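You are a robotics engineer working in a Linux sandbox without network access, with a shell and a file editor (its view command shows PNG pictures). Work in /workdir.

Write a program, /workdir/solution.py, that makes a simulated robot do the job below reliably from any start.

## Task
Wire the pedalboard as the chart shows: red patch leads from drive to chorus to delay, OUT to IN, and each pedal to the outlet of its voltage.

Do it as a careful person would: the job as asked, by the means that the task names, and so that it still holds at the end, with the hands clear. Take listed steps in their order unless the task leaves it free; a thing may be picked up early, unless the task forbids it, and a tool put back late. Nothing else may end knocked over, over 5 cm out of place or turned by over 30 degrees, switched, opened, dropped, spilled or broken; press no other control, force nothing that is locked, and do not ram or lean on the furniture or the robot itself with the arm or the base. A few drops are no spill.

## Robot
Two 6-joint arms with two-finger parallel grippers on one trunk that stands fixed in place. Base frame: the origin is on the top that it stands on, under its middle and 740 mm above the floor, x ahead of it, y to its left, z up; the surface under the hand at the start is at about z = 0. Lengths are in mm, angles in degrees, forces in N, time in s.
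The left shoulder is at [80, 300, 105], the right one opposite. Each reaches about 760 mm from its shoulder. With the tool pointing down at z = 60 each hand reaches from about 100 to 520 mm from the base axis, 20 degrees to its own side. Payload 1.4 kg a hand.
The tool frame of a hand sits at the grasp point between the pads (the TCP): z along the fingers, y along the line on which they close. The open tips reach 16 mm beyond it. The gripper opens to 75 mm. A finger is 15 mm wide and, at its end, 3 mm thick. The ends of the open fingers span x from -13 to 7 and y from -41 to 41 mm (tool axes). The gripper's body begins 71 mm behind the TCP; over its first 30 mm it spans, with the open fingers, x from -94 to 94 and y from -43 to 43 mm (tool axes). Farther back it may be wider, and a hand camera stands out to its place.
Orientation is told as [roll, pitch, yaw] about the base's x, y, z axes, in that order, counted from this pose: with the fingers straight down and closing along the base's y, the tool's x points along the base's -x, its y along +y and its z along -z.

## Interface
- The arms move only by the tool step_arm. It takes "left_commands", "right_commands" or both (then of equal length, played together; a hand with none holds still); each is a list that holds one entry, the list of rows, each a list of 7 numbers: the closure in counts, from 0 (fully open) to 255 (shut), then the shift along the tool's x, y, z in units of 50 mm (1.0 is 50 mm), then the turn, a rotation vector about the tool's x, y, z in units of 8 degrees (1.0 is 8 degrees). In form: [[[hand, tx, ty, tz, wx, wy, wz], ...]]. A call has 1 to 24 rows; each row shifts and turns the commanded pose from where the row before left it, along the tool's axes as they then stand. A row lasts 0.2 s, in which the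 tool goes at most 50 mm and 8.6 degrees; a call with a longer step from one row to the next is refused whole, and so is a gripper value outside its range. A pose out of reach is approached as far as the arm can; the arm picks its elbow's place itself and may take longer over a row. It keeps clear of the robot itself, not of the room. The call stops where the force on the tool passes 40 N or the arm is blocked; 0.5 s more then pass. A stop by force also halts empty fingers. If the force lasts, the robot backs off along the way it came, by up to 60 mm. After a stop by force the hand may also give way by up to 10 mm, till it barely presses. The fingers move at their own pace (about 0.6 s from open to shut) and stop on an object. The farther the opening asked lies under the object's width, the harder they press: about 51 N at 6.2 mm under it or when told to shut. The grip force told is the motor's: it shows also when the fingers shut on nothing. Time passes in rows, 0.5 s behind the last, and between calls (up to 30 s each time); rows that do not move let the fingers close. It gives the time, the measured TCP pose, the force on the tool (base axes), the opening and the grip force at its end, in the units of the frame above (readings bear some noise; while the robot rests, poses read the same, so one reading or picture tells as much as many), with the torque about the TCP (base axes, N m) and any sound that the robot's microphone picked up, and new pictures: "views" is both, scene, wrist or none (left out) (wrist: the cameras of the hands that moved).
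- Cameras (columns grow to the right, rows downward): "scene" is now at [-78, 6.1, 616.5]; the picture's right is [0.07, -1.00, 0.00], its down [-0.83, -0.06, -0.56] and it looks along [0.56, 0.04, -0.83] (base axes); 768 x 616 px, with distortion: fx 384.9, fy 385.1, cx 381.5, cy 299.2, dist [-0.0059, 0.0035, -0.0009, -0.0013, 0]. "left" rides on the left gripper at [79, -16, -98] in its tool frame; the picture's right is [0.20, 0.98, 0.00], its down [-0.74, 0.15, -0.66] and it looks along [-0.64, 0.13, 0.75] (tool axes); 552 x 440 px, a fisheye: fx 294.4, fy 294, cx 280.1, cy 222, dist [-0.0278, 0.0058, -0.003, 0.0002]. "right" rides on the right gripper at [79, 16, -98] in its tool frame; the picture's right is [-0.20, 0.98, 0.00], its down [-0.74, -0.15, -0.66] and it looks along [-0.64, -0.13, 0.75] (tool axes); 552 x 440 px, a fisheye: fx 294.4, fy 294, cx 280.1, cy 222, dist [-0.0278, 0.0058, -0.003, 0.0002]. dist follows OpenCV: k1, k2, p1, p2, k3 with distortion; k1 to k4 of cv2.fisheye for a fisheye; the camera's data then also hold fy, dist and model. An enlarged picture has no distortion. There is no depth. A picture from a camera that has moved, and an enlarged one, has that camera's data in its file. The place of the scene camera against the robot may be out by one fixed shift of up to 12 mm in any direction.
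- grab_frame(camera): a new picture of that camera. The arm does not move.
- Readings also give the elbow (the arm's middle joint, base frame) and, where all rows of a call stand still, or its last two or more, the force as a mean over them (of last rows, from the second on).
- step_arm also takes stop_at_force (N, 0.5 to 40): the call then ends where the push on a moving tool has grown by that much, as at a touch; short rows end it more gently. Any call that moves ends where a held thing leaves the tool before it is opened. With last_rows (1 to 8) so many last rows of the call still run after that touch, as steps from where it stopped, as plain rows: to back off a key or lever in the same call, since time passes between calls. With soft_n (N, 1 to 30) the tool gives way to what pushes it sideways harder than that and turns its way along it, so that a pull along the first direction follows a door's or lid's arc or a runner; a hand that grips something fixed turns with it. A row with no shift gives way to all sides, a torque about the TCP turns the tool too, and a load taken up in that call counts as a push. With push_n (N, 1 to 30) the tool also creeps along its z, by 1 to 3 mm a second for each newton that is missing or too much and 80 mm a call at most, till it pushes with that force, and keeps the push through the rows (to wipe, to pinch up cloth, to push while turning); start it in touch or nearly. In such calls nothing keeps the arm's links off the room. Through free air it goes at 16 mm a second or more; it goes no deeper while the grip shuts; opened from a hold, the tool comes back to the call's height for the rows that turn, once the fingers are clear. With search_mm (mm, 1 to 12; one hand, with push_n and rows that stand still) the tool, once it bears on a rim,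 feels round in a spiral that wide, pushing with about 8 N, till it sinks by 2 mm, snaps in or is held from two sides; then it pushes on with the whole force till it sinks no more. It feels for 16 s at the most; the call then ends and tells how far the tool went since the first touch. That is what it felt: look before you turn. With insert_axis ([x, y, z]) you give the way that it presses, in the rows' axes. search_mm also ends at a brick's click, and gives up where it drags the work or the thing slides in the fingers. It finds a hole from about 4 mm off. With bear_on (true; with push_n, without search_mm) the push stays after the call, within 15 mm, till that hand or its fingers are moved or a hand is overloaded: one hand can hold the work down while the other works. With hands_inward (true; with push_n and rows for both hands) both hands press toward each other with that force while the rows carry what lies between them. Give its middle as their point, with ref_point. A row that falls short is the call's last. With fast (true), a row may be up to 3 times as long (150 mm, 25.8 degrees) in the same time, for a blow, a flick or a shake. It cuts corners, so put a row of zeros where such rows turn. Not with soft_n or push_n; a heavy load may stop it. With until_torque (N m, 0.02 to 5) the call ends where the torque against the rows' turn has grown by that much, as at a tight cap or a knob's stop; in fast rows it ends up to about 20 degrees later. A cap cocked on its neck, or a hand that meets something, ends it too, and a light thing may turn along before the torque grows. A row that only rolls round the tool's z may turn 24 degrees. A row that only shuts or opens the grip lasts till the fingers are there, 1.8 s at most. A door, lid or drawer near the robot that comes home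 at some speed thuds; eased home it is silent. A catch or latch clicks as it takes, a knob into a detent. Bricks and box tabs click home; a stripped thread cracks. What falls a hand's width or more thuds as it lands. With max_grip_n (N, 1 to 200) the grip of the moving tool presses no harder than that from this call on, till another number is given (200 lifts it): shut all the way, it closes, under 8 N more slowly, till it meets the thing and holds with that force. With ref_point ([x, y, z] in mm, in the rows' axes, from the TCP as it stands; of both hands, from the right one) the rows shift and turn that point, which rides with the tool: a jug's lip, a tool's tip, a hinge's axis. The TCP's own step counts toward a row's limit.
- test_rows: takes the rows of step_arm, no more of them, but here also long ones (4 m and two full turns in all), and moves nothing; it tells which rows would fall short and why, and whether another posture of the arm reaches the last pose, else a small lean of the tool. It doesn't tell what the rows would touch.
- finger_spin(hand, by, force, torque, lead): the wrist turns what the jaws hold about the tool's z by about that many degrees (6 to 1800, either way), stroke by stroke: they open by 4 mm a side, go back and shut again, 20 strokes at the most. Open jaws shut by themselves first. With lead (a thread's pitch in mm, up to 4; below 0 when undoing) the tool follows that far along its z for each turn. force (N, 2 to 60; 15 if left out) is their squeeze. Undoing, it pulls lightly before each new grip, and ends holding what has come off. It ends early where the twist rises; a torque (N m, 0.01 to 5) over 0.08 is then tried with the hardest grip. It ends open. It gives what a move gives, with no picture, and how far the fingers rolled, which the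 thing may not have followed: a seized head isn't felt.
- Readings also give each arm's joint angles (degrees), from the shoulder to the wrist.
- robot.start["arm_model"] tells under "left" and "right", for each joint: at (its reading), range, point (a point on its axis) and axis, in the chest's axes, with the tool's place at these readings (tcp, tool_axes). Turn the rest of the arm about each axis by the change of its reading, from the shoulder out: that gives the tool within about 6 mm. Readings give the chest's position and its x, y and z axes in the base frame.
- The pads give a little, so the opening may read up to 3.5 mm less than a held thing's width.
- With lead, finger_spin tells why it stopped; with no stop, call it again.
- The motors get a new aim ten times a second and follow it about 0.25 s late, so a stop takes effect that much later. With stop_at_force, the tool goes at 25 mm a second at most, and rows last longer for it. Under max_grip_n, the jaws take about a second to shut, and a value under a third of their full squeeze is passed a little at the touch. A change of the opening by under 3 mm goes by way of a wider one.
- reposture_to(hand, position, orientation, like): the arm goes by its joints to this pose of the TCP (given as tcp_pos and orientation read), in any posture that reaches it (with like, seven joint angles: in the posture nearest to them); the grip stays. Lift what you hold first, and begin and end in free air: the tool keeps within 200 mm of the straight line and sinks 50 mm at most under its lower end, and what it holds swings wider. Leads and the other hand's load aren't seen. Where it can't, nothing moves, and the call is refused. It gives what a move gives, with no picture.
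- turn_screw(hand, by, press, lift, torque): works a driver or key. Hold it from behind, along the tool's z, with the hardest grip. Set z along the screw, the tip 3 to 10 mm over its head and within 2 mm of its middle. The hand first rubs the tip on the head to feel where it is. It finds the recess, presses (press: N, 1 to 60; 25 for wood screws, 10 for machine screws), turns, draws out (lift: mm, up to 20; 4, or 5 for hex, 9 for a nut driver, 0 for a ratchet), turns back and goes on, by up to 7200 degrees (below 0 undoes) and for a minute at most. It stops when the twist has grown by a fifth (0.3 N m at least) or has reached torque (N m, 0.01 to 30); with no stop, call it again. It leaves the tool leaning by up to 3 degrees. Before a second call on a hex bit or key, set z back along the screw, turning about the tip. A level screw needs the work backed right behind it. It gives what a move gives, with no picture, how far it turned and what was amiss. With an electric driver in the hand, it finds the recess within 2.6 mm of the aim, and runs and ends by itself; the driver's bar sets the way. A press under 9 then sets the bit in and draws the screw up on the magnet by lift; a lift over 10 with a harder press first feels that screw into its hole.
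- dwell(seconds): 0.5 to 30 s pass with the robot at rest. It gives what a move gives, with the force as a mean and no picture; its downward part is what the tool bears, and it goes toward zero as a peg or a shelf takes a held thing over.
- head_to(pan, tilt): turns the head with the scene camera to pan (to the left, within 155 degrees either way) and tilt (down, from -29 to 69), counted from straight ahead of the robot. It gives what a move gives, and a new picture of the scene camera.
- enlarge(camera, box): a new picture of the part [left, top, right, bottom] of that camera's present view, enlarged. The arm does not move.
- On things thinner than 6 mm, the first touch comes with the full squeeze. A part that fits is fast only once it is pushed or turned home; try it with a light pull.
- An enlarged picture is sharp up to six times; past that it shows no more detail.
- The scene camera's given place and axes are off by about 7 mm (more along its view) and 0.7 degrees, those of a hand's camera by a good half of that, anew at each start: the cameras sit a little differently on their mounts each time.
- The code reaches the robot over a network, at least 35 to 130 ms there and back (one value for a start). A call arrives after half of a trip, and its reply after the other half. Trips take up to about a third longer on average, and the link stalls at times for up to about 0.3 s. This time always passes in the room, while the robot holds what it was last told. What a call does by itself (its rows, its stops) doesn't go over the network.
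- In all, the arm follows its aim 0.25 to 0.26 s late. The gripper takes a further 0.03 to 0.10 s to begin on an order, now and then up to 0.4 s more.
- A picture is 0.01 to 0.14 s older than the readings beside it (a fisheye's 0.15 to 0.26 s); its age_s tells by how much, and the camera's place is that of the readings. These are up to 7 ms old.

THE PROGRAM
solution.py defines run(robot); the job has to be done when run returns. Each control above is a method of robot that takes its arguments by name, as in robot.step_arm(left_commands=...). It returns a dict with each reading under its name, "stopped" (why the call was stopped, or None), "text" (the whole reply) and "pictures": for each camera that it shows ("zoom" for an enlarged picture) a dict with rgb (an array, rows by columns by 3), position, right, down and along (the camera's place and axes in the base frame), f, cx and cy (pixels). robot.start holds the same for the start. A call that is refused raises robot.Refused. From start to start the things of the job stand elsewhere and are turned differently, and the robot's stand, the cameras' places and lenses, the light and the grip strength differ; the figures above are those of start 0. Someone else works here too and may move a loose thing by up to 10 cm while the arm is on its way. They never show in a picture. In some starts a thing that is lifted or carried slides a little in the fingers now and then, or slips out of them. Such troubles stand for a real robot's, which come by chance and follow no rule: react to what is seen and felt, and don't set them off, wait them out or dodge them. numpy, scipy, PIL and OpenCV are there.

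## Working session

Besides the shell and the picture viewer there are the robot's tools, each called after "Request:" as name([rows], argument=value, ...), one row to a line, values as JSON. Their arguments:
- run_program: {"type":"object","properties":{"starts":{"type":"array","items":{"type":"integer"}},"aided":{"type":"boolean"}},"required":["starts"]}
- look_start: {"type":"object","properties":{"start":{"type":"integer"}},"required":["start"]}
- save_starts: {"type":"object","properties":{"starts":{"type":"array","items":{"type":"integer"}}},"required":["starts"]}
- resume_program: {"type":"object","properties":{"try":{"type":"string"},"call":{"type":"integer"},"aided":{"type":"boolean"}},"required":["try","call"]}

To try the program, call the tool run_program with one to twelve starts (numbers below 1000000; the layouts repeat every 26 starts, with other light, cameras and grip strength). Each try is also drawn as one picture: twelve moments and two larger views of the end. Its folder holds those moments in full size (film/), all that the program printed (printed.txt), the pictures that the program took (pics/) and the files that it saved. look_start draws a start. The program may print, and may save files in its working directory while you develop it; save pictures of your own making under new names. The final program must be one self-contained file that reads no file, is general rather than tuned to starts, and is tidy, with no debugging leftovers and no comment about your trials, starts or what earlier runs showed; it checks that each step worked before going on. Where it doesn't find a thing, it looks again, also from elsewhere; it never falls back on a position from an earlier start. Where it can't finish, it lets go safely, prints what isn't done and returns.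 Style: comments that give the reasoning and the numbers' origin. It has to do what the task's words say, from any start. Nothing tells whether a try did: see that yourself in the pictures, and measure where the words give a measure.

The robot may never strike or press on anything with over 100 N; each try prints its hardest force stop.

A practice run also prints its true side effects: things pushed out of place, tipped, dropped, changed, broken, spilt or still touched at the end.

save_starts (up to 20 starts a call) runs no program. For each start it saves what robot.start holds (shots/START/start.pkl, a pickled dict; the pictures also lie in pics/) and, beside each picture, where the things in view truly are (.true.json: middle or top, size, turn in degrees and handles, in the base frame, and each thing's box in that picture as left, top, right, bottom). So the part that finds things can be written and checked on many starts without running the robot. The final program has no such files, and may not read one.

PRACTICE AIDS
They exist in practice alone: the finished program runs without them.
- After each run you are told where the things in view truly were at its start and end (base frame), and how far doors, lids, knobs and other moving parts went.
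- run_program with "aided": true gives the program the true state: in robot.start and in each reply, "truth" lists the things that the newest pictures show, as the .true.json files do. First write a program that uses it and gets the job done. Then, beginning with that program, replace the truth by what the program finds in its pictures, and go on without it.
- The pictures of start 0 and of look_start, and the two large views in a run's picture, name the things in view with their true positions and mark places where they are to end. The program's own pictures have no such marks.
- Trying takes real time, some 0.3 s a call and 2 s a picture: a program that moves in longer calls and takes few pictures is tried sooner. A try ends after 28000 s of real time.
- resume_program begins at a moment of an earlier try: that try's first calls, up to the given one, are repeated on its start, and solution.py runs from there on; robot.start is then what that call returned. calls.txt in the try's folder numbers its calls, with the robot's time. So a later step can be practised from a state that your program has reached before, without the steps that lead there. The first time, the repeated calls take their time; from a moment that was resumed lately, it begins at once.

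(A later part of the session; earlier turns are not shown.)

```bash
cd /workdir && cat src/80_plan.py src/90_job.py; cat rec.py
```

```text
# ---------------------------------------------------------------------------------------------
# Weighing moves. Costs are in rough units of risk: 0 is a clean move, 4 is as bad as a move more.
# ---------------------------------------------------------------------------------------------
NEVER = 1000.0
TABLE_X, TABLE_Y = TABLE[..., 0], TABLE[..., 1]


def leeway(arm, tool):
    """Degrees left to the arm's nearest joint limit, at a pose and on rising from it."""
    return np.minimum(arm.slack(tool), arm.slack(tool.shifted(LIFT * Z)))


def toll(slack):
    """What a pose costs an arm: nothing well within its joints' ranges, NEVER at their ends."""
    return np.where(slack < 4, NEVER, 2 * ramp(slack, 15, 0))


def strain(arm, tool):
    return toll(leeway(arm, tool))


def socket_strain(arm, kind, socket, held):
    way = [[x, 0, z] for x in (kind.home + 4, -16) for z in (0, CARRY - SOCKET_Z)]
    return toll(arm.slack(Pose(p=SOCKETS[socket] + way) @ held.inv()).min())


def paint(image, points, width, value):
    cv2.polylines(image, [np.stack(cells(points)[::-1], -1)], False, value, int(width))


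def distances(taken):
    """From each cell to the nearest taken one; below zero within them."""
    inside, outside = (cv2.distanceTransform(m.astype(np.uint8), cv2.DIST_L2, 3) for m in (taken, ~taken))
    return outside - inside


class Move:
    """Something an arm could do with a loose end: "plug" it in, "carry" it to a spot, or "tow" it.
    tools: where the hand takes hold, and where it lets go."""

    def __init__(self, cost, what, end, arm, tools, **details):
        self.what, self.end, self.arm, self.tools = what, end, arm, tools
        self.cost = float(cost) + 1.5 * end.tried.count(what)      # don't go on with what doesn't help
        self.__dict__.update(details)


class Ground:
    """The table as it matters to one loose end: what else lies there, and what can be done with it.

    socket: where it is to go next, if anywhere. reserved: a map of where it must not lie."""

    def __init__(self, bench, end, socket=None, reserved=False):
        self.bench, self.end, self.kind, self.socket = bench, end, end.kind, socket
        self.grip = grip_on(end.kind, end.kind.grips[0], 20)
        self.takers = [arm for arm in bench.arms if socket and any(
            socket_strain(arm, end.kind, socket, grip_on(end.kind, end.kind.grips[0], pitch)) < NEVER
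            for pitch in (20, 30))] or bench.arms
        maps = bench.overhead.maps
        self.things = (np.maximum(maps["solid"], maps["red"]) > 0.5).astype(np.uint8)
        for other in bench.ends:
            if other.socket:                      # the map shows raised cables out of their place
                paint(self.things, SOCKETS[other.socket] - [0 * X, 1.5 * other.kind.length * X], 5, 1)
            elif other.seen:
                paint(self.things, other.seen.at(np.array([4, other.kind.back - 4])), 2 * other.kind.radius, 1)
        self.all = distances(self.things > 0)
        self.others = self.without((end, 130))
        # Besides, a plug is hard to take within 45 mm of the board or where it can't be seen.
        self.barred = (maps["hidden"] > 0) | reserved | ((TABLE_X > -30) & (np.abs(TABLE_Y) < 268))
        self.barred |= (TABLE_X < bench.left.base.p[0] + 90) | (TABLE_Y < -520)

    def without(self, *parts):
        """The map of things without some plugs, each with a length of its cable, and their shadows."""
        things = self.things.copy()
        for end, length in parts:
            if end.seen and not end.socket:
                paint(things, end.seen.at(np.array([2, end.kind.length - 4])), 2 * end.kind.radius + 6, 0)
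                paint(things, end.cable[:int(length / LINK)], 2 * end.kind.cable_radius + 5, 0)
        return cv2.morphologyEx(things, cv2.MORPH_OPEN, disc(3)) > 0

    def awkward(self, free, plugs):
        """How hard a stack of lying plugs would be to take for the socket, given a map of free distances."""
        room = free[cells(plugs.at(np.linspace(0, self.kind.length, 5)[:, None]))].min(0)
        tool = plugs.pose @ self.grip.inv()
        slack = np.max([leeway(arm, tool) for arm in self.takers], 0)
        return np.maximum(0, 28 - room) / 4 + (9 if self.socket else 4) * ramp(slack, 30, 0) ** 2

    def crowding(self, s, reverse):
        """What it costs that other things lie where the fingers come down, or across the plug."""
        plug, r = self.end.seen, self.kind.radius
        along, aside = np.meshgrid(s + (1 if reverse else -1) * np.arange(-3, 15.0), np.arange(r + 4, r + 11))
        under = max(self.others[cells(plug.at(along) + side * aside[..., None] * way_of(plug.yaw + 90))].mean()
                    for side in (-1, 1))
        along, aside = np.meshgrid(np.arange(4, self.kind.length), [-r - 5, r + 5])
        across = self.others[cells(plug.at(along) + aside[..., None] * way_of(plug.yaw + 90))].any(1).all()
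        return 16 * under + 3 * across

    def missed(self, point):
        """What it costs to take hold where that has failed before."""
        return 4 * sum(np.linalg.norm(point - miss) < 15 for miss in self.bench.misses)

    def grips(self):
        """The ways to take the plug: cost, arm, its pose in tool axes, and whether it can go into
        a socket when held so."""
        kind, plug = self.kind, self.end.seen
        for reverse, pitch in itertools.product((False, True), (20, 30, 8)):
            options = []
            for s in kind.grips:
                s -= 14 * reverse                 # the pads reach about that far ahead of their corners
                held = grip_on(kind, s, pitch, reverse)
                room = self.bench.room(plug.pose @ held.inv(), opening_for(kind.radius))
                options.append((self.crowding(s, reverse) + self.missed(plug.at(s)) + 0.2 * len(options)
                                + max(0, 5 - room) / 2 + NEVER * (room < 0.5), held))
            cost, held = min(options, key=lambda option: option[0])
            for arm in self.bench.arms:
                total = cost + abs(pitch - 20) / 12 + strain(arm, plug.pose @ held.inv()) + 20 * max(0, 0.75 - plug.score)
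                if total < NEVER:
                    yield total, arm, held, pitch >= 20 and not reverse

    def reach_of_cable(self, points, length):
        """The cost of drawing a point of the lead to these places, with that much cable to its mate."""
        mate = self.end.mate
        if not mate.socket:
            return 0.0
        span = np.linalg.norm(points - SOCKETS[mate.socket][:2] - (self.kind.home - self.kind.length) * X[:2], axis=-1)
        return 50 * np.maximum(0, (span + 20) / max(length, 1) - 0.8)

    def carries(self, cost, arm, held):
        """The best spots to lay the plug with this grip."""
        kind, plug = self.kind, self.end.seen
        spots = np.array(list(itertools.product(range(-70, -300, -15), range(-440, 300, 15), range(-100, 101, 20))), float)
        middles, yaws = spots[:, :2], spots[:, 2]
        laid, swing = Lying(kind, middles, yaws), (plug.yaw - yaws + 180) % 360 - 180
        sprung = Lying(kind, middles, yaws + np.clip(0.4 * swing, -40, 40))       # let go, the cable turns it back
        free = distances(self.others | self.barred)
        total = (np.maximum(self.awkward(free, laid), self.awkward(free, sprung))
                 + np.linalg.norm(middles - plug.middle, axis=1) / 150 + np.abs(swing) / 70
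                 + self.reach_of_cable(laid.at(kind.length), kind.cable) + strain(arm, laid.pose @ held.inv()))
        for k in np.argsort(total)[:30]:
            spot = Lying(kind, middles[k], yaws[k])
            tools = [plug.pose @ held.inv(), spot.pose @ held.inv()]
            if total[k] < NEVER and self.bench.room(tools[1], opening_for(kind.radius)) > 8:
                yield Move(cost + 3 + total[k], "carry", self.end, arm, tools, held=held, spot=spot)

    def tows(self, with_mate=False):
        """The best ways to tow the plug by its cable. Like a trailer, the piece from the pinch to
        the plug swings into line with the pull: tan(a / 2) shrinks by e for each of its lengths."""
        end, kind, line = self.end, self.kind, self.end.cable
        free = distances(self.without((end, kind.cable), *[(end.mate, 0)] * int(with_mate)) | self.barred)
        ways, lengths = (a.ravel() for a in np.meshgrid(np.arange(0, 360, 15.0), np.arange(30, 240, 25.0)))
        pulls, options = lengths[:, None] * way_of(ways), []

        def trail(plug, pinch, arc):
            rod = pinch - plug.middle
            askew = (heading(rod) - ways + 180) % 360 - 180
            swing = np.degrees(2 * np.arctan(np.tan(np.radians(askew / 2)) * np.exp(-lengths / np.linalg.norm(rod)))) - askew
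            taut = (np.abs(askew) < 80) & (np.linalg.norm(rod) > 0.7 * (arc + kind.body / 2 + 10))
            middles = np.where(taut[:, None], pinch + pulls - np.linalg.norm(rod) * way_of(heading(rod) + swing), plug.middle)
            return taut, Lying(kind, middles, plug.yaw + swing * taut), swing

        for i in range(4, len(line) - 3, 2):
            pinch, yaw, rest = line[i], heading(line[i - 2] - line[i + 2]), kind.cable - i * LINK
            if self.all[cells(pinch)] > 1 or self.bench.overhead.maps["hidden"][cells(pinch)]:
                continue
            fingers = pinch + np.array([-10, 10])[:, None] * way_of(yaw + 90)
            taut, plugs, swing = trail(end.seen, pinch, i * LINK)
            cost = (self.awkward(free, plugs) + lengths / 150 + np.abs(swing) / 40 + i * LINK / 300 + NEVER * ~taut
                    + self.reach_of_cable(pinch + pulls, rest) + self.missed(pinch)
                    + 1.5 * max(0, 7 - self.all[cells(fingers)].min())            # a neighbour could be caught
                    + (max(0, 120 - rest) / 8 if end.mate.socket else 0))         # there it hangs in the air
            if with_mate:
                mates = trail(end.mate.seen, pinch, rest)[1]
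                cost += self.awkward(free, mates) + np.maximum(0, 30 - np.linalg.norm(mates.middle - plugs.middle, axis=1)) / 2
            for arm, way in itertools.product(self.bench.arms, (yaw, yaw + 180)):
                first = strain(arm, fingers_at([*pinch, 0], way, 5))
                if first < NEVER:
                    total = cost + first + strain(arm, fingers_at(np.c_[pinch + pulls, 0 * ways], way + swing, 5))
                    options += [(total[k], arm, pinch, way, pulls[k], swing[k], plugs.middle[k], plugs.yaw[k])
                                for k in np.argsort(total)[:10] if total[k] < NEVER]
        for cost, arm, pinch, yaw, pull, swing, *spot in sorted(options, key=lambda option: option[0])[:250]:
            tools = [fingers_at([*(pinch + t * pull), 0], yaw + t * swing, 5) for t in np.linspace(0, 1, 5)]
            if all(self.bench.room(tool, opening_for(kind.cable_radius)) > 4 for tool in tools):
                yield Move(3.5 + cost, "tow", end, arm, tools, spot=Lying(kind, *spot))

    def all_carries(self):
        best = {}
        for cost, arm, held, _ in sorted(self.grips(), key=lambda grip: grip[0]):
            best.setdefault((arm, held.R[0, 0] > 0), (cost, arm, held))
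        return [move for grip in best.values() for move in itertools.islice(self.carries(*grip), 3)]

    def moves(self):
        """All that is worth weighing for this end."""
        moves = []
        for cost, arm, held, forward in self.grips() if self.socket else []:
            cost += socket_strain(arm, self.kind, self.socket, held) if forward else NEVER
            if cost < NEVER:
                moves.append(Move(cost, "plug", self.end, arm, [self.end.seen.pose @ held.inv()], held=held, socket=self.socket))
        moves = [move for move in moves if move.arm.clears(move.tools)]
        if not any(move.cost < 3.5 for move in moves):
            moves += self.all_carries() + list(itertools.islice(self.tows(), 8))
        return moves


# ---------------------------------------------------------------------------------------------
# The job
# ---------------------------------------------------------------------------------------------
# The chart: patch leads from OUT to IN; the supply's outlets are 12 V, 18 V and 9 V from the left,
# and drive, chorus and delay take 9 V, 12 V and 18 V. The red leads come first, as the power
# leads will lie across them. Of these the longest run leads, so that no fixed cable takes up its
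# slack. Each connection begins at its right socket, which leaves the other plug free on the left.
CHART = [(PATCH, ("delay", IN), ("chorus", OUT)), (PATCH, ("chorus", IN), ("drive", OUT)),
         (BARREL, ("supply", 2), ("drive", POWER)), (BARREL, ("supply", 0), ("chorus", POWER)),
         (BARREL, ("supply", 1), ("delay", POWER))]
PATCH_ZONE = (TABLE_Y > -40) & (TABLE_X < 0)      # where the red leads are handled, and end as loops


def in_the_way(end):
    return end.seen is not None and end.kind is BARREL and PATCH_ZONE[cells(end.seen.middle + 8 * Y[:2])]


def caught(bench, end):
    """Does the end's cable run over or under the board?"""
    return end.seen is not None and distances(bench.overhead.board)[cells(end.cable)].min() < 7


def best_of(moves):
    """The cheapest move that keeps the arm clear of the robot itself."""
    return next((move for move in sorted(moves, key=lambda move: move.cost) if move.arm.clears(move.tools)), None)


def make_room(bench, loose):
    """A move that gets a power plug out of where a red loop is going to cover it, or its cable
    off the supply's outlets. None if there is no need."""
    for end in sorted((end for end in loose if end.kind is BARREL and end.seen), key=lambda end: end.seen.middle[1]):
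        if len(end.tried + end.mate.tried) < 4:
            moves = []
            if caught(bench, end) and end.seen.middle[0] > 0:
                moves = [move for e in (end, end.mate) if e.seen and e.seen.middle[0] > 0
                         for move in Ground(bench, e, None, PATCH_ZONE).all_carries()]
            elif in_the_way(end):
                ground = Ground(bench, end, None, PATCH_ZONE)
                moves = list(itertools.islice(ground.tows(in_the_way(end.mate)), 8))
                if not any(move.cost < 14 for move in moves):
                    moves += ground.all_carries()
            move = best_of(moves)
            if move:
                return move
    return None


def wraps(end, socket, loose):
    """How many loose leads this one might get wound round: those that cross its cable, and
    that its plug has to pass over on the way to the socket."""
    way = np.linspace(end.seen.middle, SOCKETS[socket][:2] - 40 * X[:2], 40)
    return sum(apart(other.cable, end.cable).min() < 5 and apart(other.cable, way).min() < 15 for other in loose
               if other not in (end, end.mate) and other.seen and other.kind is end.kind) / 2


def against(bench, end, socket, other_socket):
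    """What speaks against beginning a connection with this end."""
    plug, mate = end.seen, end.mate.seen or end.seen
    if end.kind is PATCH:                         # the right plug of the lead that lies farther right
        left = (mate.middle - plug.middle) @ way_of(plug.yaw + 90) < 0
        return 8 * left + (plug.middle + mate.middle) @ [0.02, 0.05] + 4 * (end.mate.seen is None)
    loose = [other for other in bench.ends if not other.socket]
    return (np.linalg.norm(mate.middle - SOCKETS[other_socket][:2]) / 150 + 3 * wraps(end, socket, loose)
            + np.linalg.norm(plug.middle - SOCKETS[socket][:2]) / 300 + 4 * (end.mate.seen is None))


def begin(bench, ends, sockets):
    """The best move towards beginning a connection with one of these ends."""
    moves = []
    for doubt, end in sorted(((against(bench, end, *sockets), end) for end in ends), key=lambda choice: choice[0]):
        if not any(move.cost < doubt for move in moves):
            for move in Ground(bench, end, sockets[0]).moves():
                move.cost += doubt
                moves.append(move)
    return best_of(moves)


def next_move(bench):
    """The best move towards the chart's first open connection; None if there is none to be seen."""
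    filled, loose = bench.filled, [end for end in bench.ends if not end.socket]
    links = [link for link in CHART if not all(socket in filled for socket in link[1:])]
    for kind, *sockets in links:
        for begun, socket in (sockets, sockets[::-1]):
            if begun in filled:
                end = filled[begun].mate
                return best_of(Ground(bench, end, socket).moves()) if end.seen else None
    # A lead that is caught on the board may have little slack to give, so it gets the shortest run.
    ends = [end for end in loose if end.kind is BARREL and caught(bench, end) and end.seen.middle[0] < 0]
    if ends and not filled:
        return begin(bench, ends, CHART[-1][1:])
    kind, *sockets = links[0]
    return ((kind is PATCH and make_room(bench, loose))
            or begin(bench, [end for end in loose if end.kind is kind and end.seen], sockets))


def search(bench):
    """A plug that is needed isn't in sight. Look down with the hand cameras where it was and where
    its cable leads; failing that, tow the cable to draw the plug out of its hiding place."""
    lost = [end for end in bench.ends if not end.socket and not end.seen]
    places = [end.mate.cable[-1] for end in lost if end.mate.seen] + [end.places[-1].middle for end in lost if end.places]
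    if any(not end.mate.seen for end in lost):
        places += [np.array(place) for place in itertools.product((-200.0, -80.0), (150, 0, -150, -300))] + [np.array([90.0, -340])]
    print("SEARCH", places)
    bench.look([place for k, place in enumerate(places) if not k or apart(place[None], np.array(places[:k])) > 50])
    move = next_move(bench)
    for end in sorted(lost, key=lambda end: not end.mate.socket):
        if not move and not end.seen and end.mate.seen and len(end.mate.cable) > 10:
            line = end.cable = end.mate.cable[::-1]
            yaw = heading(line[0] - line[2])
            end.seen = Lying(end.kind, line[0] + (end.kind.body / 2 + 10) * way_of(yaw), yaw)
            move = best_of(itertools.islice(Ground(bench, end).tows(), 8))
    return move


def perform(bench, move):
    end, arm, plug = move.end, move.arm, move.end.seen
    end.tried.append(move.what)
    print("STEP", move.what, bench.ends.index(end), end.seen.middle, round(end.seen.yaw), arm.side, "cost", round(move.cost, 1),
          move.socket if move.what == "plug" else (move.spot.middle.round().tolist(), round(move.spot.yaw)),
          (move.tools[0](CORNER)[:2].round().tolist(), move.tools[-1](CORNER)[:2].round().tolist()) if move.what == "tow" else
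          ("pitch", round(np.degrees(np.arcsin(move.held.R[2, 0]))), "rev" * bool(move.held.R[0, 0] > 0)))
    # A plug from beside the board goes round the corner rather than drag its cable over the boxes.
    via, height = [plug_pose([-50, plug.middle[1], CARRY], plug.yaw)] if plug.middle[0] > -20 else [], CARRY
    if move.what == "plug" and end.kind is PATCH and not end.mate.socket:
        # The stiff red lead moves as a U. Drawn in low from the left, its other plug lags on that side.
        height = SOCKET_Z + 10
        ways = (plug_pose([x, SOCKETS[move.socket][1] + aside, 30], 0)
                for aside in (100, 70, 40) for x in (min(plug.middle[0] + 30, -90), -90, -65, -45))
        via = [way for way in ways if arm.slack(way @ move.held.inv()) > 12][:1]
    bench.misses.append(move.tools[0](CORNER)[:2])
    if move.what == "tow":
        tow(arm, end, move.tools[0], move.tools[-1])
        end.places.append(move.spot)
        bench.misses.pop()
        return
    pick(arm, end, move.held, 25 if height < CARRY else CARRY - end.kind.radius)
    try:
        if move.what == "carry":
            lay(arm, end, move.held, move.spot, via)
        else:
            plugging = Plugging(bench, arm, end, move.socket, move.held)
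            plugging.approach(via, height)
            plugging.enter()
            plugging.press()
    except Setback:
        if arm.opening == 0 and arm.gap > 3 and not end.socket:   # lay it where it is easy to take again
            end.seen = plug
            spot = next((carry.spot for carry in Ground(bench, end, move.__dict__.get("socket")).carries(0, arm, move.held)), plug)
            back = (arm.pose @ move.held).shifted(-20 * X)
            lay(arm, end, move.held, spot, [back, raised(back, CARRY)])
        raise
    bench.misses.pop()


def hands_off(bench):
    """After a setback: lower what a hand still holds, let go and rise."""
    for arm in bench.arms:
        if not arm.parked:
            tip = arm.pose(CORNER)
            try:
                if arm.opening == 0 and arm.gap > 0.3 and tip[2] > 20 and tip[0] < -45:
                    arm.move(arm.pose.shifted((5 - tip[2]) * Z), speed=20, free=False)
                let_go(arm)
            except Setback as setback:
                print("SETBACK2", setback)


def reseat(bench):
    """Check all plugged ends, and push home the first that isn't. Returns whether all were home."""
    for end, depth in bench.depths().items():
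        if depth is None:
            end.socket = None
            return False
        if depth < end.kind.home - (3.0 if end.home else 1.5):
            held = grip_on(end.kind, end.kind.grips[0], 20)
            arm = min(bench.arms, key=lambda arm: socket_strain(arm, end.kind, end.socket, held))
            print("STEP reseat", end.socket, depth)
            plugging = Plugging(bench, arm, end, end.socket, held)
            plugging.take_again(depth)
            plugging.press()
            return False
    return True


def run(robot):
    bench = Bench(robot)
    bench.look()
    for arm in bench.arms:
        bench.calibrate(arm)
        arm.park()
    for _ in range(STEPS):
        note("look", bench=bench)
        if len(bench.filled) >= ENOUGH and all(end.socket for end in bench.ends[:4]):
            break
        try:
            if all(end.socket for end in bench.ends) or not all(end.home for end in bench.filled.values()):
                if reseat(bench):
                    for end in bench.filled.values():
                        end.home = True
                    if len(bench.filled) == len(bench.ends):
                        print("DONE")
                        break
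            else:
                move = next_move(bench) or search(bench)
                if move is None:
                    print("STUCK")
                    break
                perform(bench, move)
        except Setback as setback:
            print("SETBACK", setback)
            hands_off(bench)
        bench.look()
    note("look", bench=bench)
import pickle, glob as _glob, os as _os
def _loadlog(run):
    d=_glob.glob(f'/workdir/runs/{run}*')[0]
    log=pickle.load(open(d+'/log.pkl','rb'))
    fs={}
    for f in sorted(_glob.glob(d+'/pics/*.png'),key=lambda f:int(_os.path.basename(f).split('_')[0])):
        fs.setdefault(f[:-4].split('_')[-1],[]).append(f)
    for n,k,r in log[::-1]:
        for c,p in r.get('pictures',{}).items():
            if 'file' not in p: p['file']=fs[c].pop()
    return log
class Rec:
    def __init__(s,robot,resume=None):
        s.robot=robot; s.Refused=robot.Refused; s.old=[]
        if resume:
            s.old=_loadlog(resume[0])[:resume[1]+1]; s.start=s.fat(s.old.pop(0)[2])
        else: s.start=robot.start
        s.log=[('start',{},s.slim(s.start))]
    def fat(s,r):
        return dict(r,pictures={c:dict(p,rgb=cv2.imread(p['file'])[:,:,::-1].copy()) for c,p in r['pictures'].items()})
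    def slim(s,r):
        return {k:({c:{a:b for a,b in p.items() if a!='rgb'} for c,p in v.items()} if k=='pictures' else v) for k,v in r.items()}
    def __getattr__(s,n):
        def f(**k):
            if s.old:
                n0,k,r=s.old.pop(0); assert n0==n,(n0,n,len(s.log)); r=s.fat(r)
            else: r=getattr(s.robot,n)(**k)
            s.log.append((n,k,s.slim(r))); return r
        return f
    def save(s): pickle.dump(s.log,open('log.pkl','wb'))
def _top(o,plugs=(),lines=()):
    im=np.ascontiguousarray(o.rgb.copy())
    P=lambda p:tuple(int(v) for v in cells(p)[::-1])
    for k,l in enumerate(lines):
        if l is not None:
            for p in l[::2]: cv2.circle(im,P(p),1,[(0,255,255),(255,0,255),(255,255,0),(255,255,255),(80,160,255)][k//2%5],-1)
    for p in plugs:
        if p: cv2.line(im,P(p.at(0.)),P(p.at(p.kind.length)),(0,255,0),1); cv2.circle(im,P(p.at(0.)),2,(0,255,0),-1)
    im=np.ascontiguousarray(im[::-1,::-1])
    for k,p in enumerate(plugs):
        if p:
            c=P(p.at(-8.)); cv2.putText(im,'%d'%k,(im.shape[1]-c[0],im.shape[0]-c[1]),0,.45,(255,255,255),1)
    return im.clip(0,255).astype(np.uint8)
_run=run
def run(robot):
    global print, note
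    import builtins, traceback, time
    np.set_printoptions(precision=1,suppress=True,linewidth=200)
    robot=Rec(robot,globals().get('RESUME'))
    out=open('out.txt','w'); notes=[]
    plain=lambda v:(v.R,v.p) if isinstance(v,Pose) else v
    def print(*a):
        t=[r['t'] for _,_,r in robot.log if 't' in r][-1]
        builtins.print(f'[{len(robot.log)-1} {t:.0f}s]',*a,file=out,flush=True)
    def note(what,bench=None,**k):
        n=len(robot.log)-1
        if bench:
            cv2.imwrite(f'top_{n:03d}.jpg',_top(bench.overhead,[e.seen for e in bench.ends],[None if e.socket else e.cable for e in bench.ends])[...,::-1])
            k=dict(scene=bench.scene.pose,base=bench.left.base,sockets=[e.socket for e in bench.ends],errors=[a.errors for a in bench.arms],
                ends=[(e.seen and (e.seen.middle,e.seen.yaw,e.seen.score),e.cable,[t if isinstance(t,str) else (t[0],t[1].side) for t in e.tried],e.home) for e in bench.ends])
            print('look base',bench.left.base.p[:2],round(heading(bench.left.base.R[:,0]),1),[None if e.socket else e.seen and round(float(e.seen.score),2) for e in bench.ends])
        notes.append((what,n,{a:plain(b) for a,b in k.items()}))
    try: _run(robot)
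    except Exception: print(traceback.format_exc())
    finally: robot.save(); pickle.dump(notes,open('notes.pkl','wb'))
```

```bash
cd /workdir && cat sm.py tops.py d3.py dev.py; ls runs | tail -12
```

```text
import sys,glob,re
for d in sorted(glob.glob(f'runs/{sys.argv[1]}*'),key=lambda d:int(d.split('start')[1])):
    out=[]
    for l in open(d+'/out.txt'):
        m=re.match(r'\[(\d+) \d+s\] (STEP|SETBACK|DONE|STUCK|SEARCH|Trace)(.*)',l)
        if not m: 
            if re.match(r'\w*Error',l): out.append(l.strip())
            continue
        n,w,r=m.groups(); r=r.split()
        if w=='STEP':
            if r[0]=='reseat': out.append(f'{n}:RESEAT'); continue
            c=r[r.index('cost')+1]; arm=r[r.index('cost')-1][0]
            out.append(f"{n}:{r[0][0].upper()}{r[1]}{arm}{'~' if 'rev' in l else ''}"+(f'({float(c):.0f})' if float(c)>7 else ''))
        elif w=='SETBACK': out.append('!'+' '.join(x for x in r if x not in('the','left','right'))[:34]+'!')
        else: out.append(w)
    s=int(d.split('start')[1]); print(f'{s}/L{s%26}',' '.join(out))
from dev import *
# tops.py RUN[:call,call..] ...   (the last look up to that call; -1 = last)
ims=[]
for a in sys.argv[1:]:
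    run,_,calls=a.partition(':')
    d=glob.glob(f'runs/{run.replace("/","_start")}*')[0]; num=lambda f:int(f.split('_')[-1][:-4]); fs=sorted(glob.glob(d+'/top_*.jpg'),key=num)
    if calls: fs=[fs[int(c)] if int(c)<0 else [f for f in fs if num(f)<=int(c)][-1] for c in calls.split(',')]
    for f in fs:
        im=cv2.imread(f)[:,:,::-1][150:610,110:900].copy(); cv2.putText(im,run.split('/')[-1]+':'+f.split('_')[-1][:-4],(5,20),0,.7,(255,255,255),2); ims.append(im)
k=1 if len(ims)<=4 else .66
save(tile([cv2.resize(im,None,fx=k,fy=k,interpolation=cv2.INTER_AREA) for im in ims],min(len(ims),2 if len(ims)<=4 else 3)))
from d2 import *
class Fake:
    def __init__(s,start): s.start=start
    def test_rows(s,**k): return {'text':''}
_logs={}
def bench_at(run,n):
    "the bench at the look that ended with call n"
    run=run.replace('/','_start')
    if run not in _logs: _logs.clear(); _logs[run]=loadlog(run),notes(run)
    log,nts=_logs[run]; st=log[0][2]; st=dict(st,pictures={c:dict(p,rgb=cv2.imread(p['file'])[:,:,::-1]) for c,p in st['pictures'].items()})
    b=Bench(Fake(st)); k=[k for w,i,k in nts if w=='look' and i==n][0]
    zs=[pic(log,j) for j in [i for i in range(n+1) if log[i][0]=='enlarge' and log[i][1]['camera']=='scene' and log[i][1]['box'][2]-log[i][1]['box'][0]>200][-3:]]
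    w=[i for i in range(n+1) if log[i][0]=='head_to' or log[i][0]=='grab_frame' and log[i][1]['camera']=='scene'][-1]
    vs=zs+[pic(log,w)]
    for v in vs: v.pose=Pose(*k['scene'])
    b.scene=vs[-1]; b.views=vs; b.overhead=Overhead(vs); b.truth=log[w][2].get('truth')
    for arm in b.arms: arm.base=Pose(*k['base'])
    for e,s in zip(b.ends,k['sockets']): e.socket=s
    if 'ends' in k:
        for e,(seen,cable,tried,home) in zip(b.ends,k['ends']):
            e.seen=seen and Lying(e.kind,*seen); e.places=[e.seen]*bool(seen); e.cable=cable; e.home=home; e.tried=[t if isinstance(t,str) else (t[0],getattr(b,t[1])) for t in tried]
        for arm,err in zip(b.arms,k['errors']): arm.errors=err
    else:
        for kind in (PATCH,BARREL):
            es=[e for e in b.ends if e.kind is kind]
            if not all(e.socket for e in es): identify(b.overhead,es,{e:b.projected(e) for e in es if e.socket})
    return b
def desc(b,m):
    if m is None: return None
    e=m.end
    return (m.what,b.ends.index(e),e.seen.middle.round().tolist(),round(e.seen.yaw),m.arm.side[0],round(float(m.cost),1),m.socket if m.what=='plug' else (m.spot.middle.round().tolist(),round(m.spot.yaw)),(m.tools[0](CORNER)[:2].round().tolist(),m.tools[-1](CORNER)[:2].round().tolist()) if m.what=='tow' else '')
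import glob, pickle, json, sys, os
_src=''.join(open(f).read() for f in sorted(glob.glob('/workdir/src/*.py')))
open('/workdir/all_src.py','w').write(_src)
exec(compile(_src,'/workdir/all_src.py','exec'))
np.set_printoptions(precision=2,suppress=True,linewidth=220)
def loadpic(f):
    f=f[:-4] if f.endswith('.png') else f
    p=json.load(open(f+'.json')); p['rgb']=cv2.imread(f+'.png')[:,:,::-1].copy(); return p
_r=open('/workdir/rec.py').read();exec(_r[:_r.index('class Rec')]);loadlog=_loadlog
def V(p):
    if 'rgb' not in p: p=dict(p,rgb=cv2.imread(p['file'])[:,:,::-1].copy())
    return View(p)
def save(im,name='a'):
    cv2.imwrite(f'/workdir/v/{name}.png',np.nan_to_num(im).clip(0,255).astype(np.uint8)[...,::-1] if im.ndim==3 else np.nan_to_num(im).clip(0,255).astype(np.uint8))
def tile(ims,cols):
    h=max(i.shape[0] for i in ims);w=max(i.shape[1] for i in ims)
    out=np.zeros((h*((len(ims)+cols-1)//cols),w*min(cols,len(ims)),3),np.float32)
    for k,i in enumerate(ims):
        if i.ndim==2:i=np.dstack([i]*3)
        out[k//cols*h:k//cols*h+i.shape[0],k%cols*w:k%cols*w+i.shape[1]]=np.nan_to_num(i)
    return out
def toolpose(r,h): return Pose(Rotation.from_euler('xyz',r[h+'_orientation'],degrees=True).as_matrix()@DOWN,r[h+'_tcp_pos'])
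def draw_plug(v,kind,pose,tool=None,gap=0,col=(0,255,0),im=None):
    im=v.rgb.copy() if im is None else im
    pts,_,_=outline(kind,pose.inv()(v.pose.p))
    hid=behind_fingers((tool.inv()@pose)(pts),tool.inv()(v.pose.p),gap) if tool is not None else np.zeros(len(pts),bool)
    for p,hh in zip(v.pixels(pose(pts)),hid): cv2.circle(im,tuple(int(round(x)) for x in p),1,(0,0,255) if hh else col,-1)
    return im
def commands(log,h):
    "commanded pose after each call"
    cmd=toolpose(log[0][2],h); out={}
    for i,(n,k,r) in enumerate(log):
        if n=='step_arm' and h+'_commands' in k:
            for row in k[h+'_commands'][0]: cmd=cmd@Pose(turn(np.array(row[4:])*8),np.array(row[1:4])*50)
            out[i]=cmd
        if n=='step_arm' and r['stopped']: cmd=toolpose(r,h)
        if n=='reposture_to' and k['hand']==h: cmd=Pose(Rotation.from_euler('xyz',k['orientation'],degrees=True).as_matrix()@DOWN,k['position'])
    return out
def notes(run): return pickle.load(open(glob.glob(f'/workdir/runs/{run}*')[0]+'/notes.pkl','rb'))
def note(*a,**k): pass
def pic(log,i):
    p=log[i][2]['pictures']; return V(next(iter(p.values())))
def labels_of(log):
    i=[i for i,l in enumerate(log) if l[0]=='head_to'][0]
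    s=pic(log,i); B=find_board(s); s.pose=B.inv()@s.told; coarse_register(s,[12]*3+[.8]*3)
    zs=[pic(log,i+k) for k in (1,2,3)]
    for z in zs: z.pose=s.pose
    register(zs[:2],HOLES,[10]*3+[.5]*3,(8,3)); return print_marks(zs[:2]),zs
def look_of(run,n):
    log=loadlog(run); k=[k for w,i,k in notes(run) if w=='look' and i==n][0]
    vs=[pic(log,j) for j in [i for i in range(n+1) if log[i][0]=='enlarge' and log[i][1]['camera']=='scene'][-3:]]
    for v in vs: v.pose=Pose(*k['scene'])
    return Overhead(vs),vs,k
018_start82
018_start83
019_start104
019_start105
019_start106
019_start107
019_start108
019_start109
019_start110
019_start111
019_start112
019_start113
```

```bash
cd /workdir && grep -v "sight\|   fit\|   gap\|   down" runs/019_start110/out.txt | cut -c1-190 | sed -n 1,200p
```

```text
[9 12s]    tips None
[12 15s]    tips None
[15 18s]    tips [4.  0.1 0.9]
[15 18s]    errors [  0.7  -0.6   0.1  -2.3   1.8  -0.4 -21.8  -3.7  -1.1]
[19 23s]    tips None
[22 25s]    tips None
[25 28s]    tips [-0.7  4.1 -4.5]
[25 28s]    errors [ 1.2  0.1  0.1 -0.5  1.5 -0.5 -6.5 -7.2 -1.1]
[26 31s] look base [-383.8 -102.3] -0.1 [0.91, 0.9, 0.72, 0.74, 1.0, 1.0, 0.99, 0.99, 1.0, 1.0]
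[29 31s] STEP plug 6 [-83.  -65.3] 100 right cost 0.8 ('supply', 1) ('pitch', 20, '')
[36 45s]    tip [-30.5   1.6  30.4   0.4   0.4   0.9] [3.3 4.3 0.5] 9.4
[39 46s]    tip [-14.7  -2.8  -4.9  -0.2   1.8  -0.3] [0.  0.9 1.7] 9.5
[40 48s]    before [-8.6 -0.7 -0.9]
[41 50s]    entered [3.1 0.6 2.9]
[42 52s]    pushed 10 [ 5.8 -0.1  3. ] [-18.1  -4.   -1. ]  None
[44 53s]    tip [ 1.8 -0.1 -0.3 -0.1  0.4 -0.4] [ 5.2  3.5 -0.4] 9.5
[49 63s] SETBACK the power plug stands on the rim
[56 69s] look base [-383.8 -102.2] -0.1 [0.93, 0.91, 0.71, 0.75, 1.0, 1.0, 0.97, 0.97, 1.0, 1.0]
[60 69s] STEP plug 6 [-70.  -95.7] 80 right cost 2.2 ('supply', 1) ('pitch', 20, '')
[67 86s]    tip [-28.5   3.5  32.    0.4  -0.    0.5] [4.  4.6 2.3] 9.5
[70 87s]    tip [-15.7  -0.   -2.7  -0.    0.9  -0.5] [1.3 1.5 2. ] 9.5
[71 89s]    before [-5.4  0.2  1.5]
[72 91s]    entered [ 3.7 -0.4  4. ]
[73 93s]    pushed 10 [ 6.7 -0.7  4.2] [-19.2  -4.4   0.2]  None
[75 94s]    tip [ 1.4 -0.3 -0.7  0.   0.6 -0.2] [ 3.6  3.1 -1. ] 9.5
[80 103s] SETBACK the power plug stands on the rim
[87 109s] look base [-383.9 -102.1] -0.1 [0.93, 0.92, 0.7, 0.74, 1.0, 1.0, 0.98, 0.98, 1.0, 1.0]
[91 109s] STEP plug 7 [-42.9 -62.9] 95 right cost 3.2 ('supply', 1) ('pitch', 20, '')
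[98 127s]    tip [-30.3   1.3  32.8   0.   -0.1   0.5] [4.2 4.5 1.6] 9.9
[101 128s]    tip [-14.5  -1.   -4.8  -0.1   1.8  -0.1] [0.1 1.1 1.6] 9.9
[102 130s]    before [-8.3 -1.8 -0.8]
[103 132s]    entered [2.6 1.2 4.7]
[104 135s]    rubbed [3.9 1.6 5.1]
[107 136s]    tip [-10.5  -1.1   1.3   0.3  -1.6  -0.5] [5.3 4.3 0.3] 9.9
[108 138s]    before [-3.   0.9  3.5]
[109 140s]    before [-4.2 -1.3 -0.6]
[110 141s]    entered [ 4.4 -0.7  0.7]
[111 144s]    pushed 10 [15.2 -1.8  0.3] [-16.9  -5.1  -2.6] snap None
[119 150s] look base [-383.9 -102.1] -0.1 [0.94, 0.91, 0.71, 0.73, 1.0, 1.0, 0.99, None, 1.0, 1.0]
[122 150s] STEP plug 6 [ -86.5 -118.3] 74 right cost 3.0 ('delay', 1) ('pitch', 20, '')
[129 167s]    tip [-26.3  -0.6  34.    0.2  -0.4  -0.3] [-3.7 -8.  -2.9] 9.7
[132 168s]    tip [-17.8  -1.5  -4.2  -0.3   2.   -0.9] [-0.3  1.2  2.3] 9.7
[133 170s]    before [-5.3  2.4  3.8]
[134 172s]    before [-5.9 -2.4 -4. ]
[135 174s]    before [-4.3  1.7  3. ]
[136 175s]    entered [ 3.2 -0.4  0.4]
[137 177s]    pushed 10 [13.8 -1.1  0.5] [-18.1  -9.2  -3.9] snap None
[145 184s] look base [-383.9 -102.1] -0.1 [0.95, 0.91, 0.7, 0.69, 1.0, 1.0, None, None, 1.0, 1.0]
[146 184s] STEP tow 5 [-56.5 100.9] 78 right cost 13.0 ([-98.0, -121.0], 87) ([-126.0, -141.0], [-126.0, -371.0])
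[148 192s]    cable at (np.float64(0.9701909631490707), array([-0.,  0.,  0.]))
[150 195s]    cable 3.3 [ 0.4  1.8  0.1  0.3 -0.1  0.4] [-0.7 -0.5  3.8]
[151 200s]    towed 3.3 [ 0.2  0.1  3.6 -0.1  0.1  0.1] [-0.3  1.8  2.8]
[158 206s] look base [-383.9 -102.1] -0.1 [0.97, 0.9, 0.71, 0.72, 0.98, 0.99, None, None, 1.0, 1.0]
[162 206s] STEP plug 1 [-99.  213.6] -87 left cost 18.5 ('delay', 0) ('pitch', 20, '')
[169 224s]    tip [-24.4   0.5  10.1  -0.1  -0.1  -0. ] [-3.4  5.2 -2.8] 12.8
[172 225s]    tip [-16.3  -1.4   0.9   0.2  -0.   -0.7] [-4.3  2.7 -1.3] 12.8
[173 227s]    before [-6.6  0.8 -0.9]
[174 229s]    entered [ 6.   0.6 -0.2]
[175 233s]    pushed 12 [33.8 -0.3  0.6] [-18.3   4.3  -2.5] snap None
[183 239s] look base [-383.9 -102.1] -0.1 [0.91, None, 0.72, 0.78, 0.98, 0.99, None, None, 1.0, 1.0]
[186 239s] STEP plug 0 [-122.1  107.3] 67 left cost 0.0 ('chorus', 2) ('pitch', 20, '')
[193 254s]    tip [-27.3   2.9  30.7   0.2  -0.3   0.7] [-3.4  2.7 -2.1] 12.4
[196 255s]    tip [-15.2  -1.6  -1.8   0.    0.2  -0.4] [-0.2 -1.9  1.9] 12.4
[197 257s]    before [-4.2 -0.7  0.3]
[198 259s]    entered [7.3 0.5 0.3]
[199 263s]    pushed 12 [33.4 -0.5  1.2] [-19.6   1.6  -1. ] snap None
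[207 269s] look base [-383.9 -102.1] -0.1 [None, None, 0.73, 0.79, 0.98, 0.99, None, None, 1.0, 1.0]
[209 269s] STEP plug 2 [-170.9  134.2] -114 left cost 15.7 ('chorus', 0) ('pitch', 20, '')
[216 286s]    tip [-26.8  -0.5   9.5  -0.4  -0.3  -0.3] [-3.5  2.2 -2.2] 12.6
[219 287s]    tip [-18.1  -0.7  -2.1   0.2   0.4  -0.5] [-5.1 -0.5 -2. ] 12.6
[220 289s]    before [-4.2 -0.3 -0. ]
[221 290s]    entered [ 7.4  0.4 -0. ]
[222 294s]    pushed 12 [33.3 -0.3  1. ] [-20.2   1.5  -2.3] snap None
[230 300s] look base [-384.  -102.1] -0.1 [None, None, None, 0.96, 0.97, 0.99, None, None, 1.0, 1.0]
[233 300s] STEP plug 3 [-180.    -8.6] -98 left cost 0.0 ('drive', 2) ('pitch', 20, '')
[240 317s]    tip [-27.3  -2.4  32.9  -0.7  -0.5  -0.2] [-4.5 -0.2 -1.4] 12.3
[243 318s]    tip [-12.9  -1.6  -0.3  -0.2  -1.   -0.4] [ 0.2 -0.8  2.6] 12.3
[244 320s]    before [ 0.8 -1.3  2.2]
[245 322s]    before [-1.5 -0.  -0.4]
[246 323s]    entered [ 6.7 -0.9  0.6]
[247 327s]    pushed 12 [34.2 -1.3  1.6] [-20.7  -0.5  -2.5] snap None
[255 333s] look base [-384.  -102.1] -0.1 [None, None, None, None, 0.98, 0.99, None, None, 1.0, 1.0]
[258 333s] STEP plug 5 [ -96.9 -114.9] 85 right cost 2.6 ('supply', 2) ('pitch', 20, '')
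[265 348s]    tip [-29.1   3.6  32.9   0.5  -0.2   0.7] [2.9 3.  1.2] 9.4
[268 349s]    tip [-15.3  -2.6  -6.1   0.    7.3  -1.9] [0.2 1.3 1. ] 9.4
[269 351s]    before [-7.   2.8 -0.4]
[270 353s]    before [-4.5 -0.7  0.8]
[271 354s]    entered [5.3 2.5 1.7]
[272 357s]    pushed 10 [8.2 2.  2.1] [-19.9  -4.6  -0.8]  None
[274 358s]    tip [ 3.1 -0.1  0.4  0.2  0.2 -0.1] [4.1 3.6 1.4] 9.4
[275 361s]    pushed 12 [15.7 -1.6 -0.5] [-19.   -5.2  -2.3] snap None
[283 367s] look base [-384.1 -101.9] -0.2 [None, None, None, None, 0.99, None, None, None, 1.0, 1.0]
[284 367s] STEP carry 4 [-130.9 -107.5] 86 right cost 5.1 ([-100.0, -125.0], -40) ('pitch', 20, '')
[298 391s] look base [-384.1 -101.9] -0.2 [None, None, None, None, 1.0, None, None, None, 1.0, 1.0]
[301 391s] STEP plug 4 [ -91.8 -121.9] -14 left cost 0.0 ('drive', 1) ('pitch', 20, '')
[308 404s]    tip [-30.1   0.9  29.9  -0.4   0.1   0.3] [-0.4 -0.9  1.4] 9.6
[311 405s]    tip [-15.4  -0.4  -3.   -0.5   0.8  -0.6] [ 0.3 -0.5  2. ] 9.6
[312 407s]    before [-3.3  1.1  0.6]
[313 409s]    entered [ 4.2 -0.3  0.9]
[314 411s]    pushed 10 [13.4 -0.1  1.6] [-18.2   0.5  -1.3] snap None
[322 417s] look base [-384.1 -101.9] -0.2 [None, None, None, None, None, None, None, None, 1.0, 1.0]
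[325 417s] STEP plug 9 [ 152.9 -351.6] 35 right cost 3.6 ('supply', 0) ('pitch', 20, '')
[332 432s]    tip [-29.4  -0.4  33.1   0.3  -0.2  -0.1] [-3.9 -4.1 -2.2] 9.4
[335 433s]    tip [-19.9   2.5  -5.7  -0.1   1.4   0.8] [1.  1.5 1.9] 9.4
[336 435s]    before [-5.7  1.7  2.5]
[337 437s]    before [-7.  -1.9 -1.5]
[338 438s]    before [-5.   0.1  1. ]
[339 440s]    entered [1.3 2.6 3.1]
[340 443s]    rubbed [2.5 2.5 4.1]
[343 445s]    tip [-8.   0.5 -0.7  0.3 -1.3 -0.6] [6.2 4.5 0.4] 9.4
[344 447s]    before [-4.3  0.9  1.9]
[345 448s]    before [-4.5  0.4 -0.5]
[346 450s]    entered [3.4 0.7 2.5]
[347 452s]    pushed 10 [6.6 0.3 2.7] [-19.   -4.9  -0.8]  None
[349 453s]    tip [ 1.8  0.9 -0.4  0.1  0.3  0.5] [5.6 5.2 2.5] 9.4
[354 463s] SETBACK the power plug stands on the rim
[361 467s] look base [-384.1 -101.9] -0.2 [None, None, None, None, None, None, None, None, 0.96, 1.0]
[364 467s] STEP plug 8 [  67.8 -350. ] 43 right cost 3.4 ('supply', 0) ('pitch', 20, '')
[371 482s]    tip [-28.4  -0.9  31.4   0.1  -0.    0.1] [-2.8 -6.1 -2.2] 9.3
[374 483s]    tip [-16.9   1.4  -4.5  -0.1   1.5   0.1] [0.1 0.5 2.3] 9.3
[375 485s]    before [-7.3 -0.2  1.1]
[376 487s]    entered [2.1 1.5 3.5]
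[377 490s]    rubbed [3.2 1.3 4.5]
[380 491s]    tip [-9.1  2.1 -1.   0.4 -1.5  0.2] [ 4.7  5.2 -0.1] 9.3
[381 493s]    before [-3.8  1.2  2.2]
[382 495s]    before [-5.9 -0.5 -1.2]
[383 496s]    entered [3.8 0.2 2.6]
[384 498s]    pushed 10 [ 6.7 -0.5  3. ] [-18.5  -5.   -1.6]  None
[386 500s]    tip [ 1.8  0.5 -0.4 -0.1  0.2  0.1] [5.7 4.6 1.6] 9.3
[391 508s] SETBACK the power plug stands on the rim
[398 513s] look base [-384.1 -101.9] -0.2 [None, None, None, None, None, None, None, None, 0.99, 1.0]
[404 513s] STEP plug 9 [ -74.8 -294.5] -30 right cost 4.4 ('supply', 0) ('pitch', 20, '')
[411 524s]    tip [-28.3   0.2  32.3   0.5  -0.6  -0.3] [-3.8 -5.1 -3.2] 9.4
[414 526s]    tip [-17.3   0.2  -2.1  -0.4  -0.9  -1. ] [-0.4  1.8  1.9] 9.4
[415 527s]    before [-4.3  0.9  1.9]
[416 529s]    before [-4.4 -0.6  1.1]
[417 531s]    entered [ 2.8 -0.4  2. ]
[418 534s]    rubbed [ 3.7 -0.4  2.7]
[421 535s]    tip [-9.9 -0.9 -2.2  0.2 -0.6 -0. ] [5.3 4.3 0.4] 9.4
[422 537s]    before [-4.6  0.9  1.2]
[423 539s]    entered [4.1 0.7 2.2]
[424 541s]    pushed 10 [7.3 0.3 2.2] [-18.6  -5.4  -1.1]  None
[426 542s]    tip [ 2.5  0.1 -1.1 -0.3  0.3  0.2] [4.9 4.7 1.1] 9.4
[427 545s]    pushed 12 [15.9 -2.1 -1.1] [-18.5  -5.1  -3.9] snap None
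[435 552s] look base [-384.2 -101.8] -0.2 [None, None, None, None, None, None, None, None, None, None]
[435 552s] SEARCH [array([ -85.9, -151.9]), array([ -85. , -262.4])]
[446 569s] STEP tow 8 [ -63.7 -157.7] -1 right cost 6.1 ([-122.0, -194.0], 45) ([-156.0, -162.0], [-183.0, -263.0])
[448 574s]    cable at (np.float64(0.8598259030171662), array([-0.5,  1.9,  0. ]))
[450 577s]    cable 3.5 [-0.5  2.6 -1.3  0.5  0.1 -0.1] [-0.6 -1.8  2.3]
[452 582s] SETBACK the right arm was held back
[459 587s] look base [-384.2 -101.8] -0.2 [None, None, None, None, None, None, None, None, None, None]
[459 587s] SEARCH [array([-90.1, -56.5]), array([ -85. , -262.4])]
[470 604s] STEP tow 8 [-68.1 -51. ] 15 left cost 6.6 ([-93.0, -51.0], -6) ([-110.0, -60.0], [-136.0, -45.0])
[472 610s]    cable at (np.float64(1.0496172048394714), array([-0.1,  1.2,  0. ]))
[474 613s]    cable 1.9 [ 1.2 -0.2  0.2 -0.  -0.5  0.1] [-1.7 -0.1  3.3]
[476 616s] SETBACK the left arm was held back
[483 621s] look base [-384.2 -101.8] -0.2 [None, None, None, None, None, None, None, None, None, None]
[483 621s] SEARCH [array([-90.8, -54.5]), array([ -85. , -262.4])]
[494 638s] STEP tow 8 [ -60.9 -156.9] 34 right cost 7.8 ([-130.0, -231.0], 53) ([-120.0, -199.0], [-173.0, -290.0])
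[496 644s]    cable at (np.float64(0.8301839145192923), array([-7.7,  5.8,  0. ]))
[498 648s]    cable 2.8 [-1.   0.7  1.1  0.1 -0.1 -0.5] [-0.  -0.7  4.7]
[500 652s] SETBACK the right arm was held back
[508 659s] look base [-384.2 -101.8] -0.2 [None, None, None, None, None, None, None, None, None, None]
[508 659s] SEARCH [array([-91.1, -54.7]), array([ -85. , -262.4])]
[519 675s] STEP tow 8 [ -71.2 -154.3] 52 right cost 9.2 ([-105.0, -253.0], 55) ([-124.0, -297.0], [-151.0, -398.0])
[522 685s]    cable at (np.float64(0.8684699781054308), array([-7.2, -0.7,  0. ]))
[524 688s]    cable 2.8 [ 0.5 -0.5 -1.2 -0.1 -0.4 -0.4] [-1.6 -1.8  3.5]
[525 691s]    towed 2.8 [ 0.7  4.7  1.9  1.2 -0.3 -0.2] [-0.1  1.7  1.8]
[532 698s] look base [-384.2 -101.8] -0.2 [None, None, None, None, None, None, None, None, 0.97, None]
[533 698s] STEP carry 8 [ -50.1 -202.4] 31 right cost 15.4 ([-85.0, -80.0], 0) ('pitch', 20, '')
[537 708s] SETBACK the right hand holds 0.0 mm instead of 10.8
[544 713s] look base [-384.2 -101.8] -0.2 [None, None, None, None, None, None, None, None, 0.98, None]
[545 713s] STEP tow 8 [ -48.2 -202.8] 30 right cost 17.0 ([-140.0, -180.0], -37) ([-100.0, -238.0], [-192.0, -146.0])
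[547 719s]    cable at (np.float64(0.9003637963016171), array([ 1.5, -1.9, -0. ]))
[549 722s]    cable 3.1 [ 1.   1.  -1.   0.2 -0.3  0.1] [-0.7  1.3  2.7]
[550 726s]    towed 3.1 [ 0.7 -1.1  3.   0.1 -0.  -0.2] [ 0.7 -1.4  1.6]
[557 732s] look base [-384.2 -101.8] -0.2 [None, None, None, None, None, None, None, None, 0.81, None]
[560 732s] STEP plug 8 [-138.  -179.7] -24 left cost 17.9 ('chorus', 1) ('pitch', 20, '')
[564 741s] SETBACK the left hand holds 0.0 mm instead of 10.8
[571 746s] look base [-384.2 -101.8] -0.2 [None, None, None, None, None, None, None, None, 0.77, None]
[574 746s] STEP tow 8 [-139.2 -181.9] -22 left cost 18.8 ([-149.0, -178.0], -38) ([-238.0, -160.0], [-238.0, -130.0])
[576 752s]    cable at (np.float64(0.9224119619470983), array([ 0.1, -0.8, -0. ]))
[578 756s]    cable 3.3 [ 0.9 -0.9  2.4 -0.4 -0.4  0.2] [-1.4  2.2  4.7]
[579 758s]    towed 3.3 [-0.9  0.4  3.2  0.   0.2 -0.3] [-1.2 -1.3  2.5]
[586 763s] look base [-384.2 -101.8] -0.2 [None, None, None, None, None, None, None, None, 0.83, None]
[589 763s] STEP tow 8 [-148.2 -173.8] -34 left cost 21.3 ([-204.0, -30.0], -88) ([-211.0, -137.0], [-211.0, 43.0])
[591 769s]    cable at (np.float64(0.7244466809183359), array([0., 0., 0.]))
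[593 773s]    cable 3.3 [-1.9 -2.   6.4 -0.7  0.2  0.1] [-1.2  0.   6.8]
[594 776s]    towed 3.3 [0.2 0.2 2.8 0.3 0.1 0.1] [-0.4 -1.2  2.3]
[601 783s] look base [-384.2 -101.8] -0.2 [None, None, None, None, None, None, None, None, 0.9, None]
[604 783s] STEP tow 8 [-200.4  -28.7] -87 left cost 17.1 ([-194.0, 97.0], -109) ([-215.0, 42.0], [-181.0, 168.0])
[606 789s]    cable at (np.float64(0.9294156327843666), array([0., 0., 0.]))
[608 792s]    cable 2.7 [-1.   1.4 -0.9  0.3  0.5 -0.1] [-0.9  0.2  4.2]
[609 795s]    towed 2.7 [-1.   0.9  2.2  0.1  0.4  0.2] [-1.6 -2.2  1.3]
[616 802s] look base [-384.2 -101.8] -0.2 [None, None, None, None, None, None, None, None, 0.94, None]
[619 802s] STEP plug 8 [-187.6   92.4] -100 left cost 18.8 ('chorus', 1) ('pitch', 20, '')
[624 818s] SETBACK the left hand holds 20.1 mm instead of 10.8
[631 826s] look base [-384.2 -101.8] -0.2 [None, None, None, None, None, None, None, None, 0.95, None]
[634 826s] STEP carry 8 [-184.4   86.2] -95 right cost 22.5 ([-175.0, -200.0], -100) ('pitch', -20, 'rev')
[638 836s] SETBACK the right hand holds 0.0 mm instead of 10.8
```

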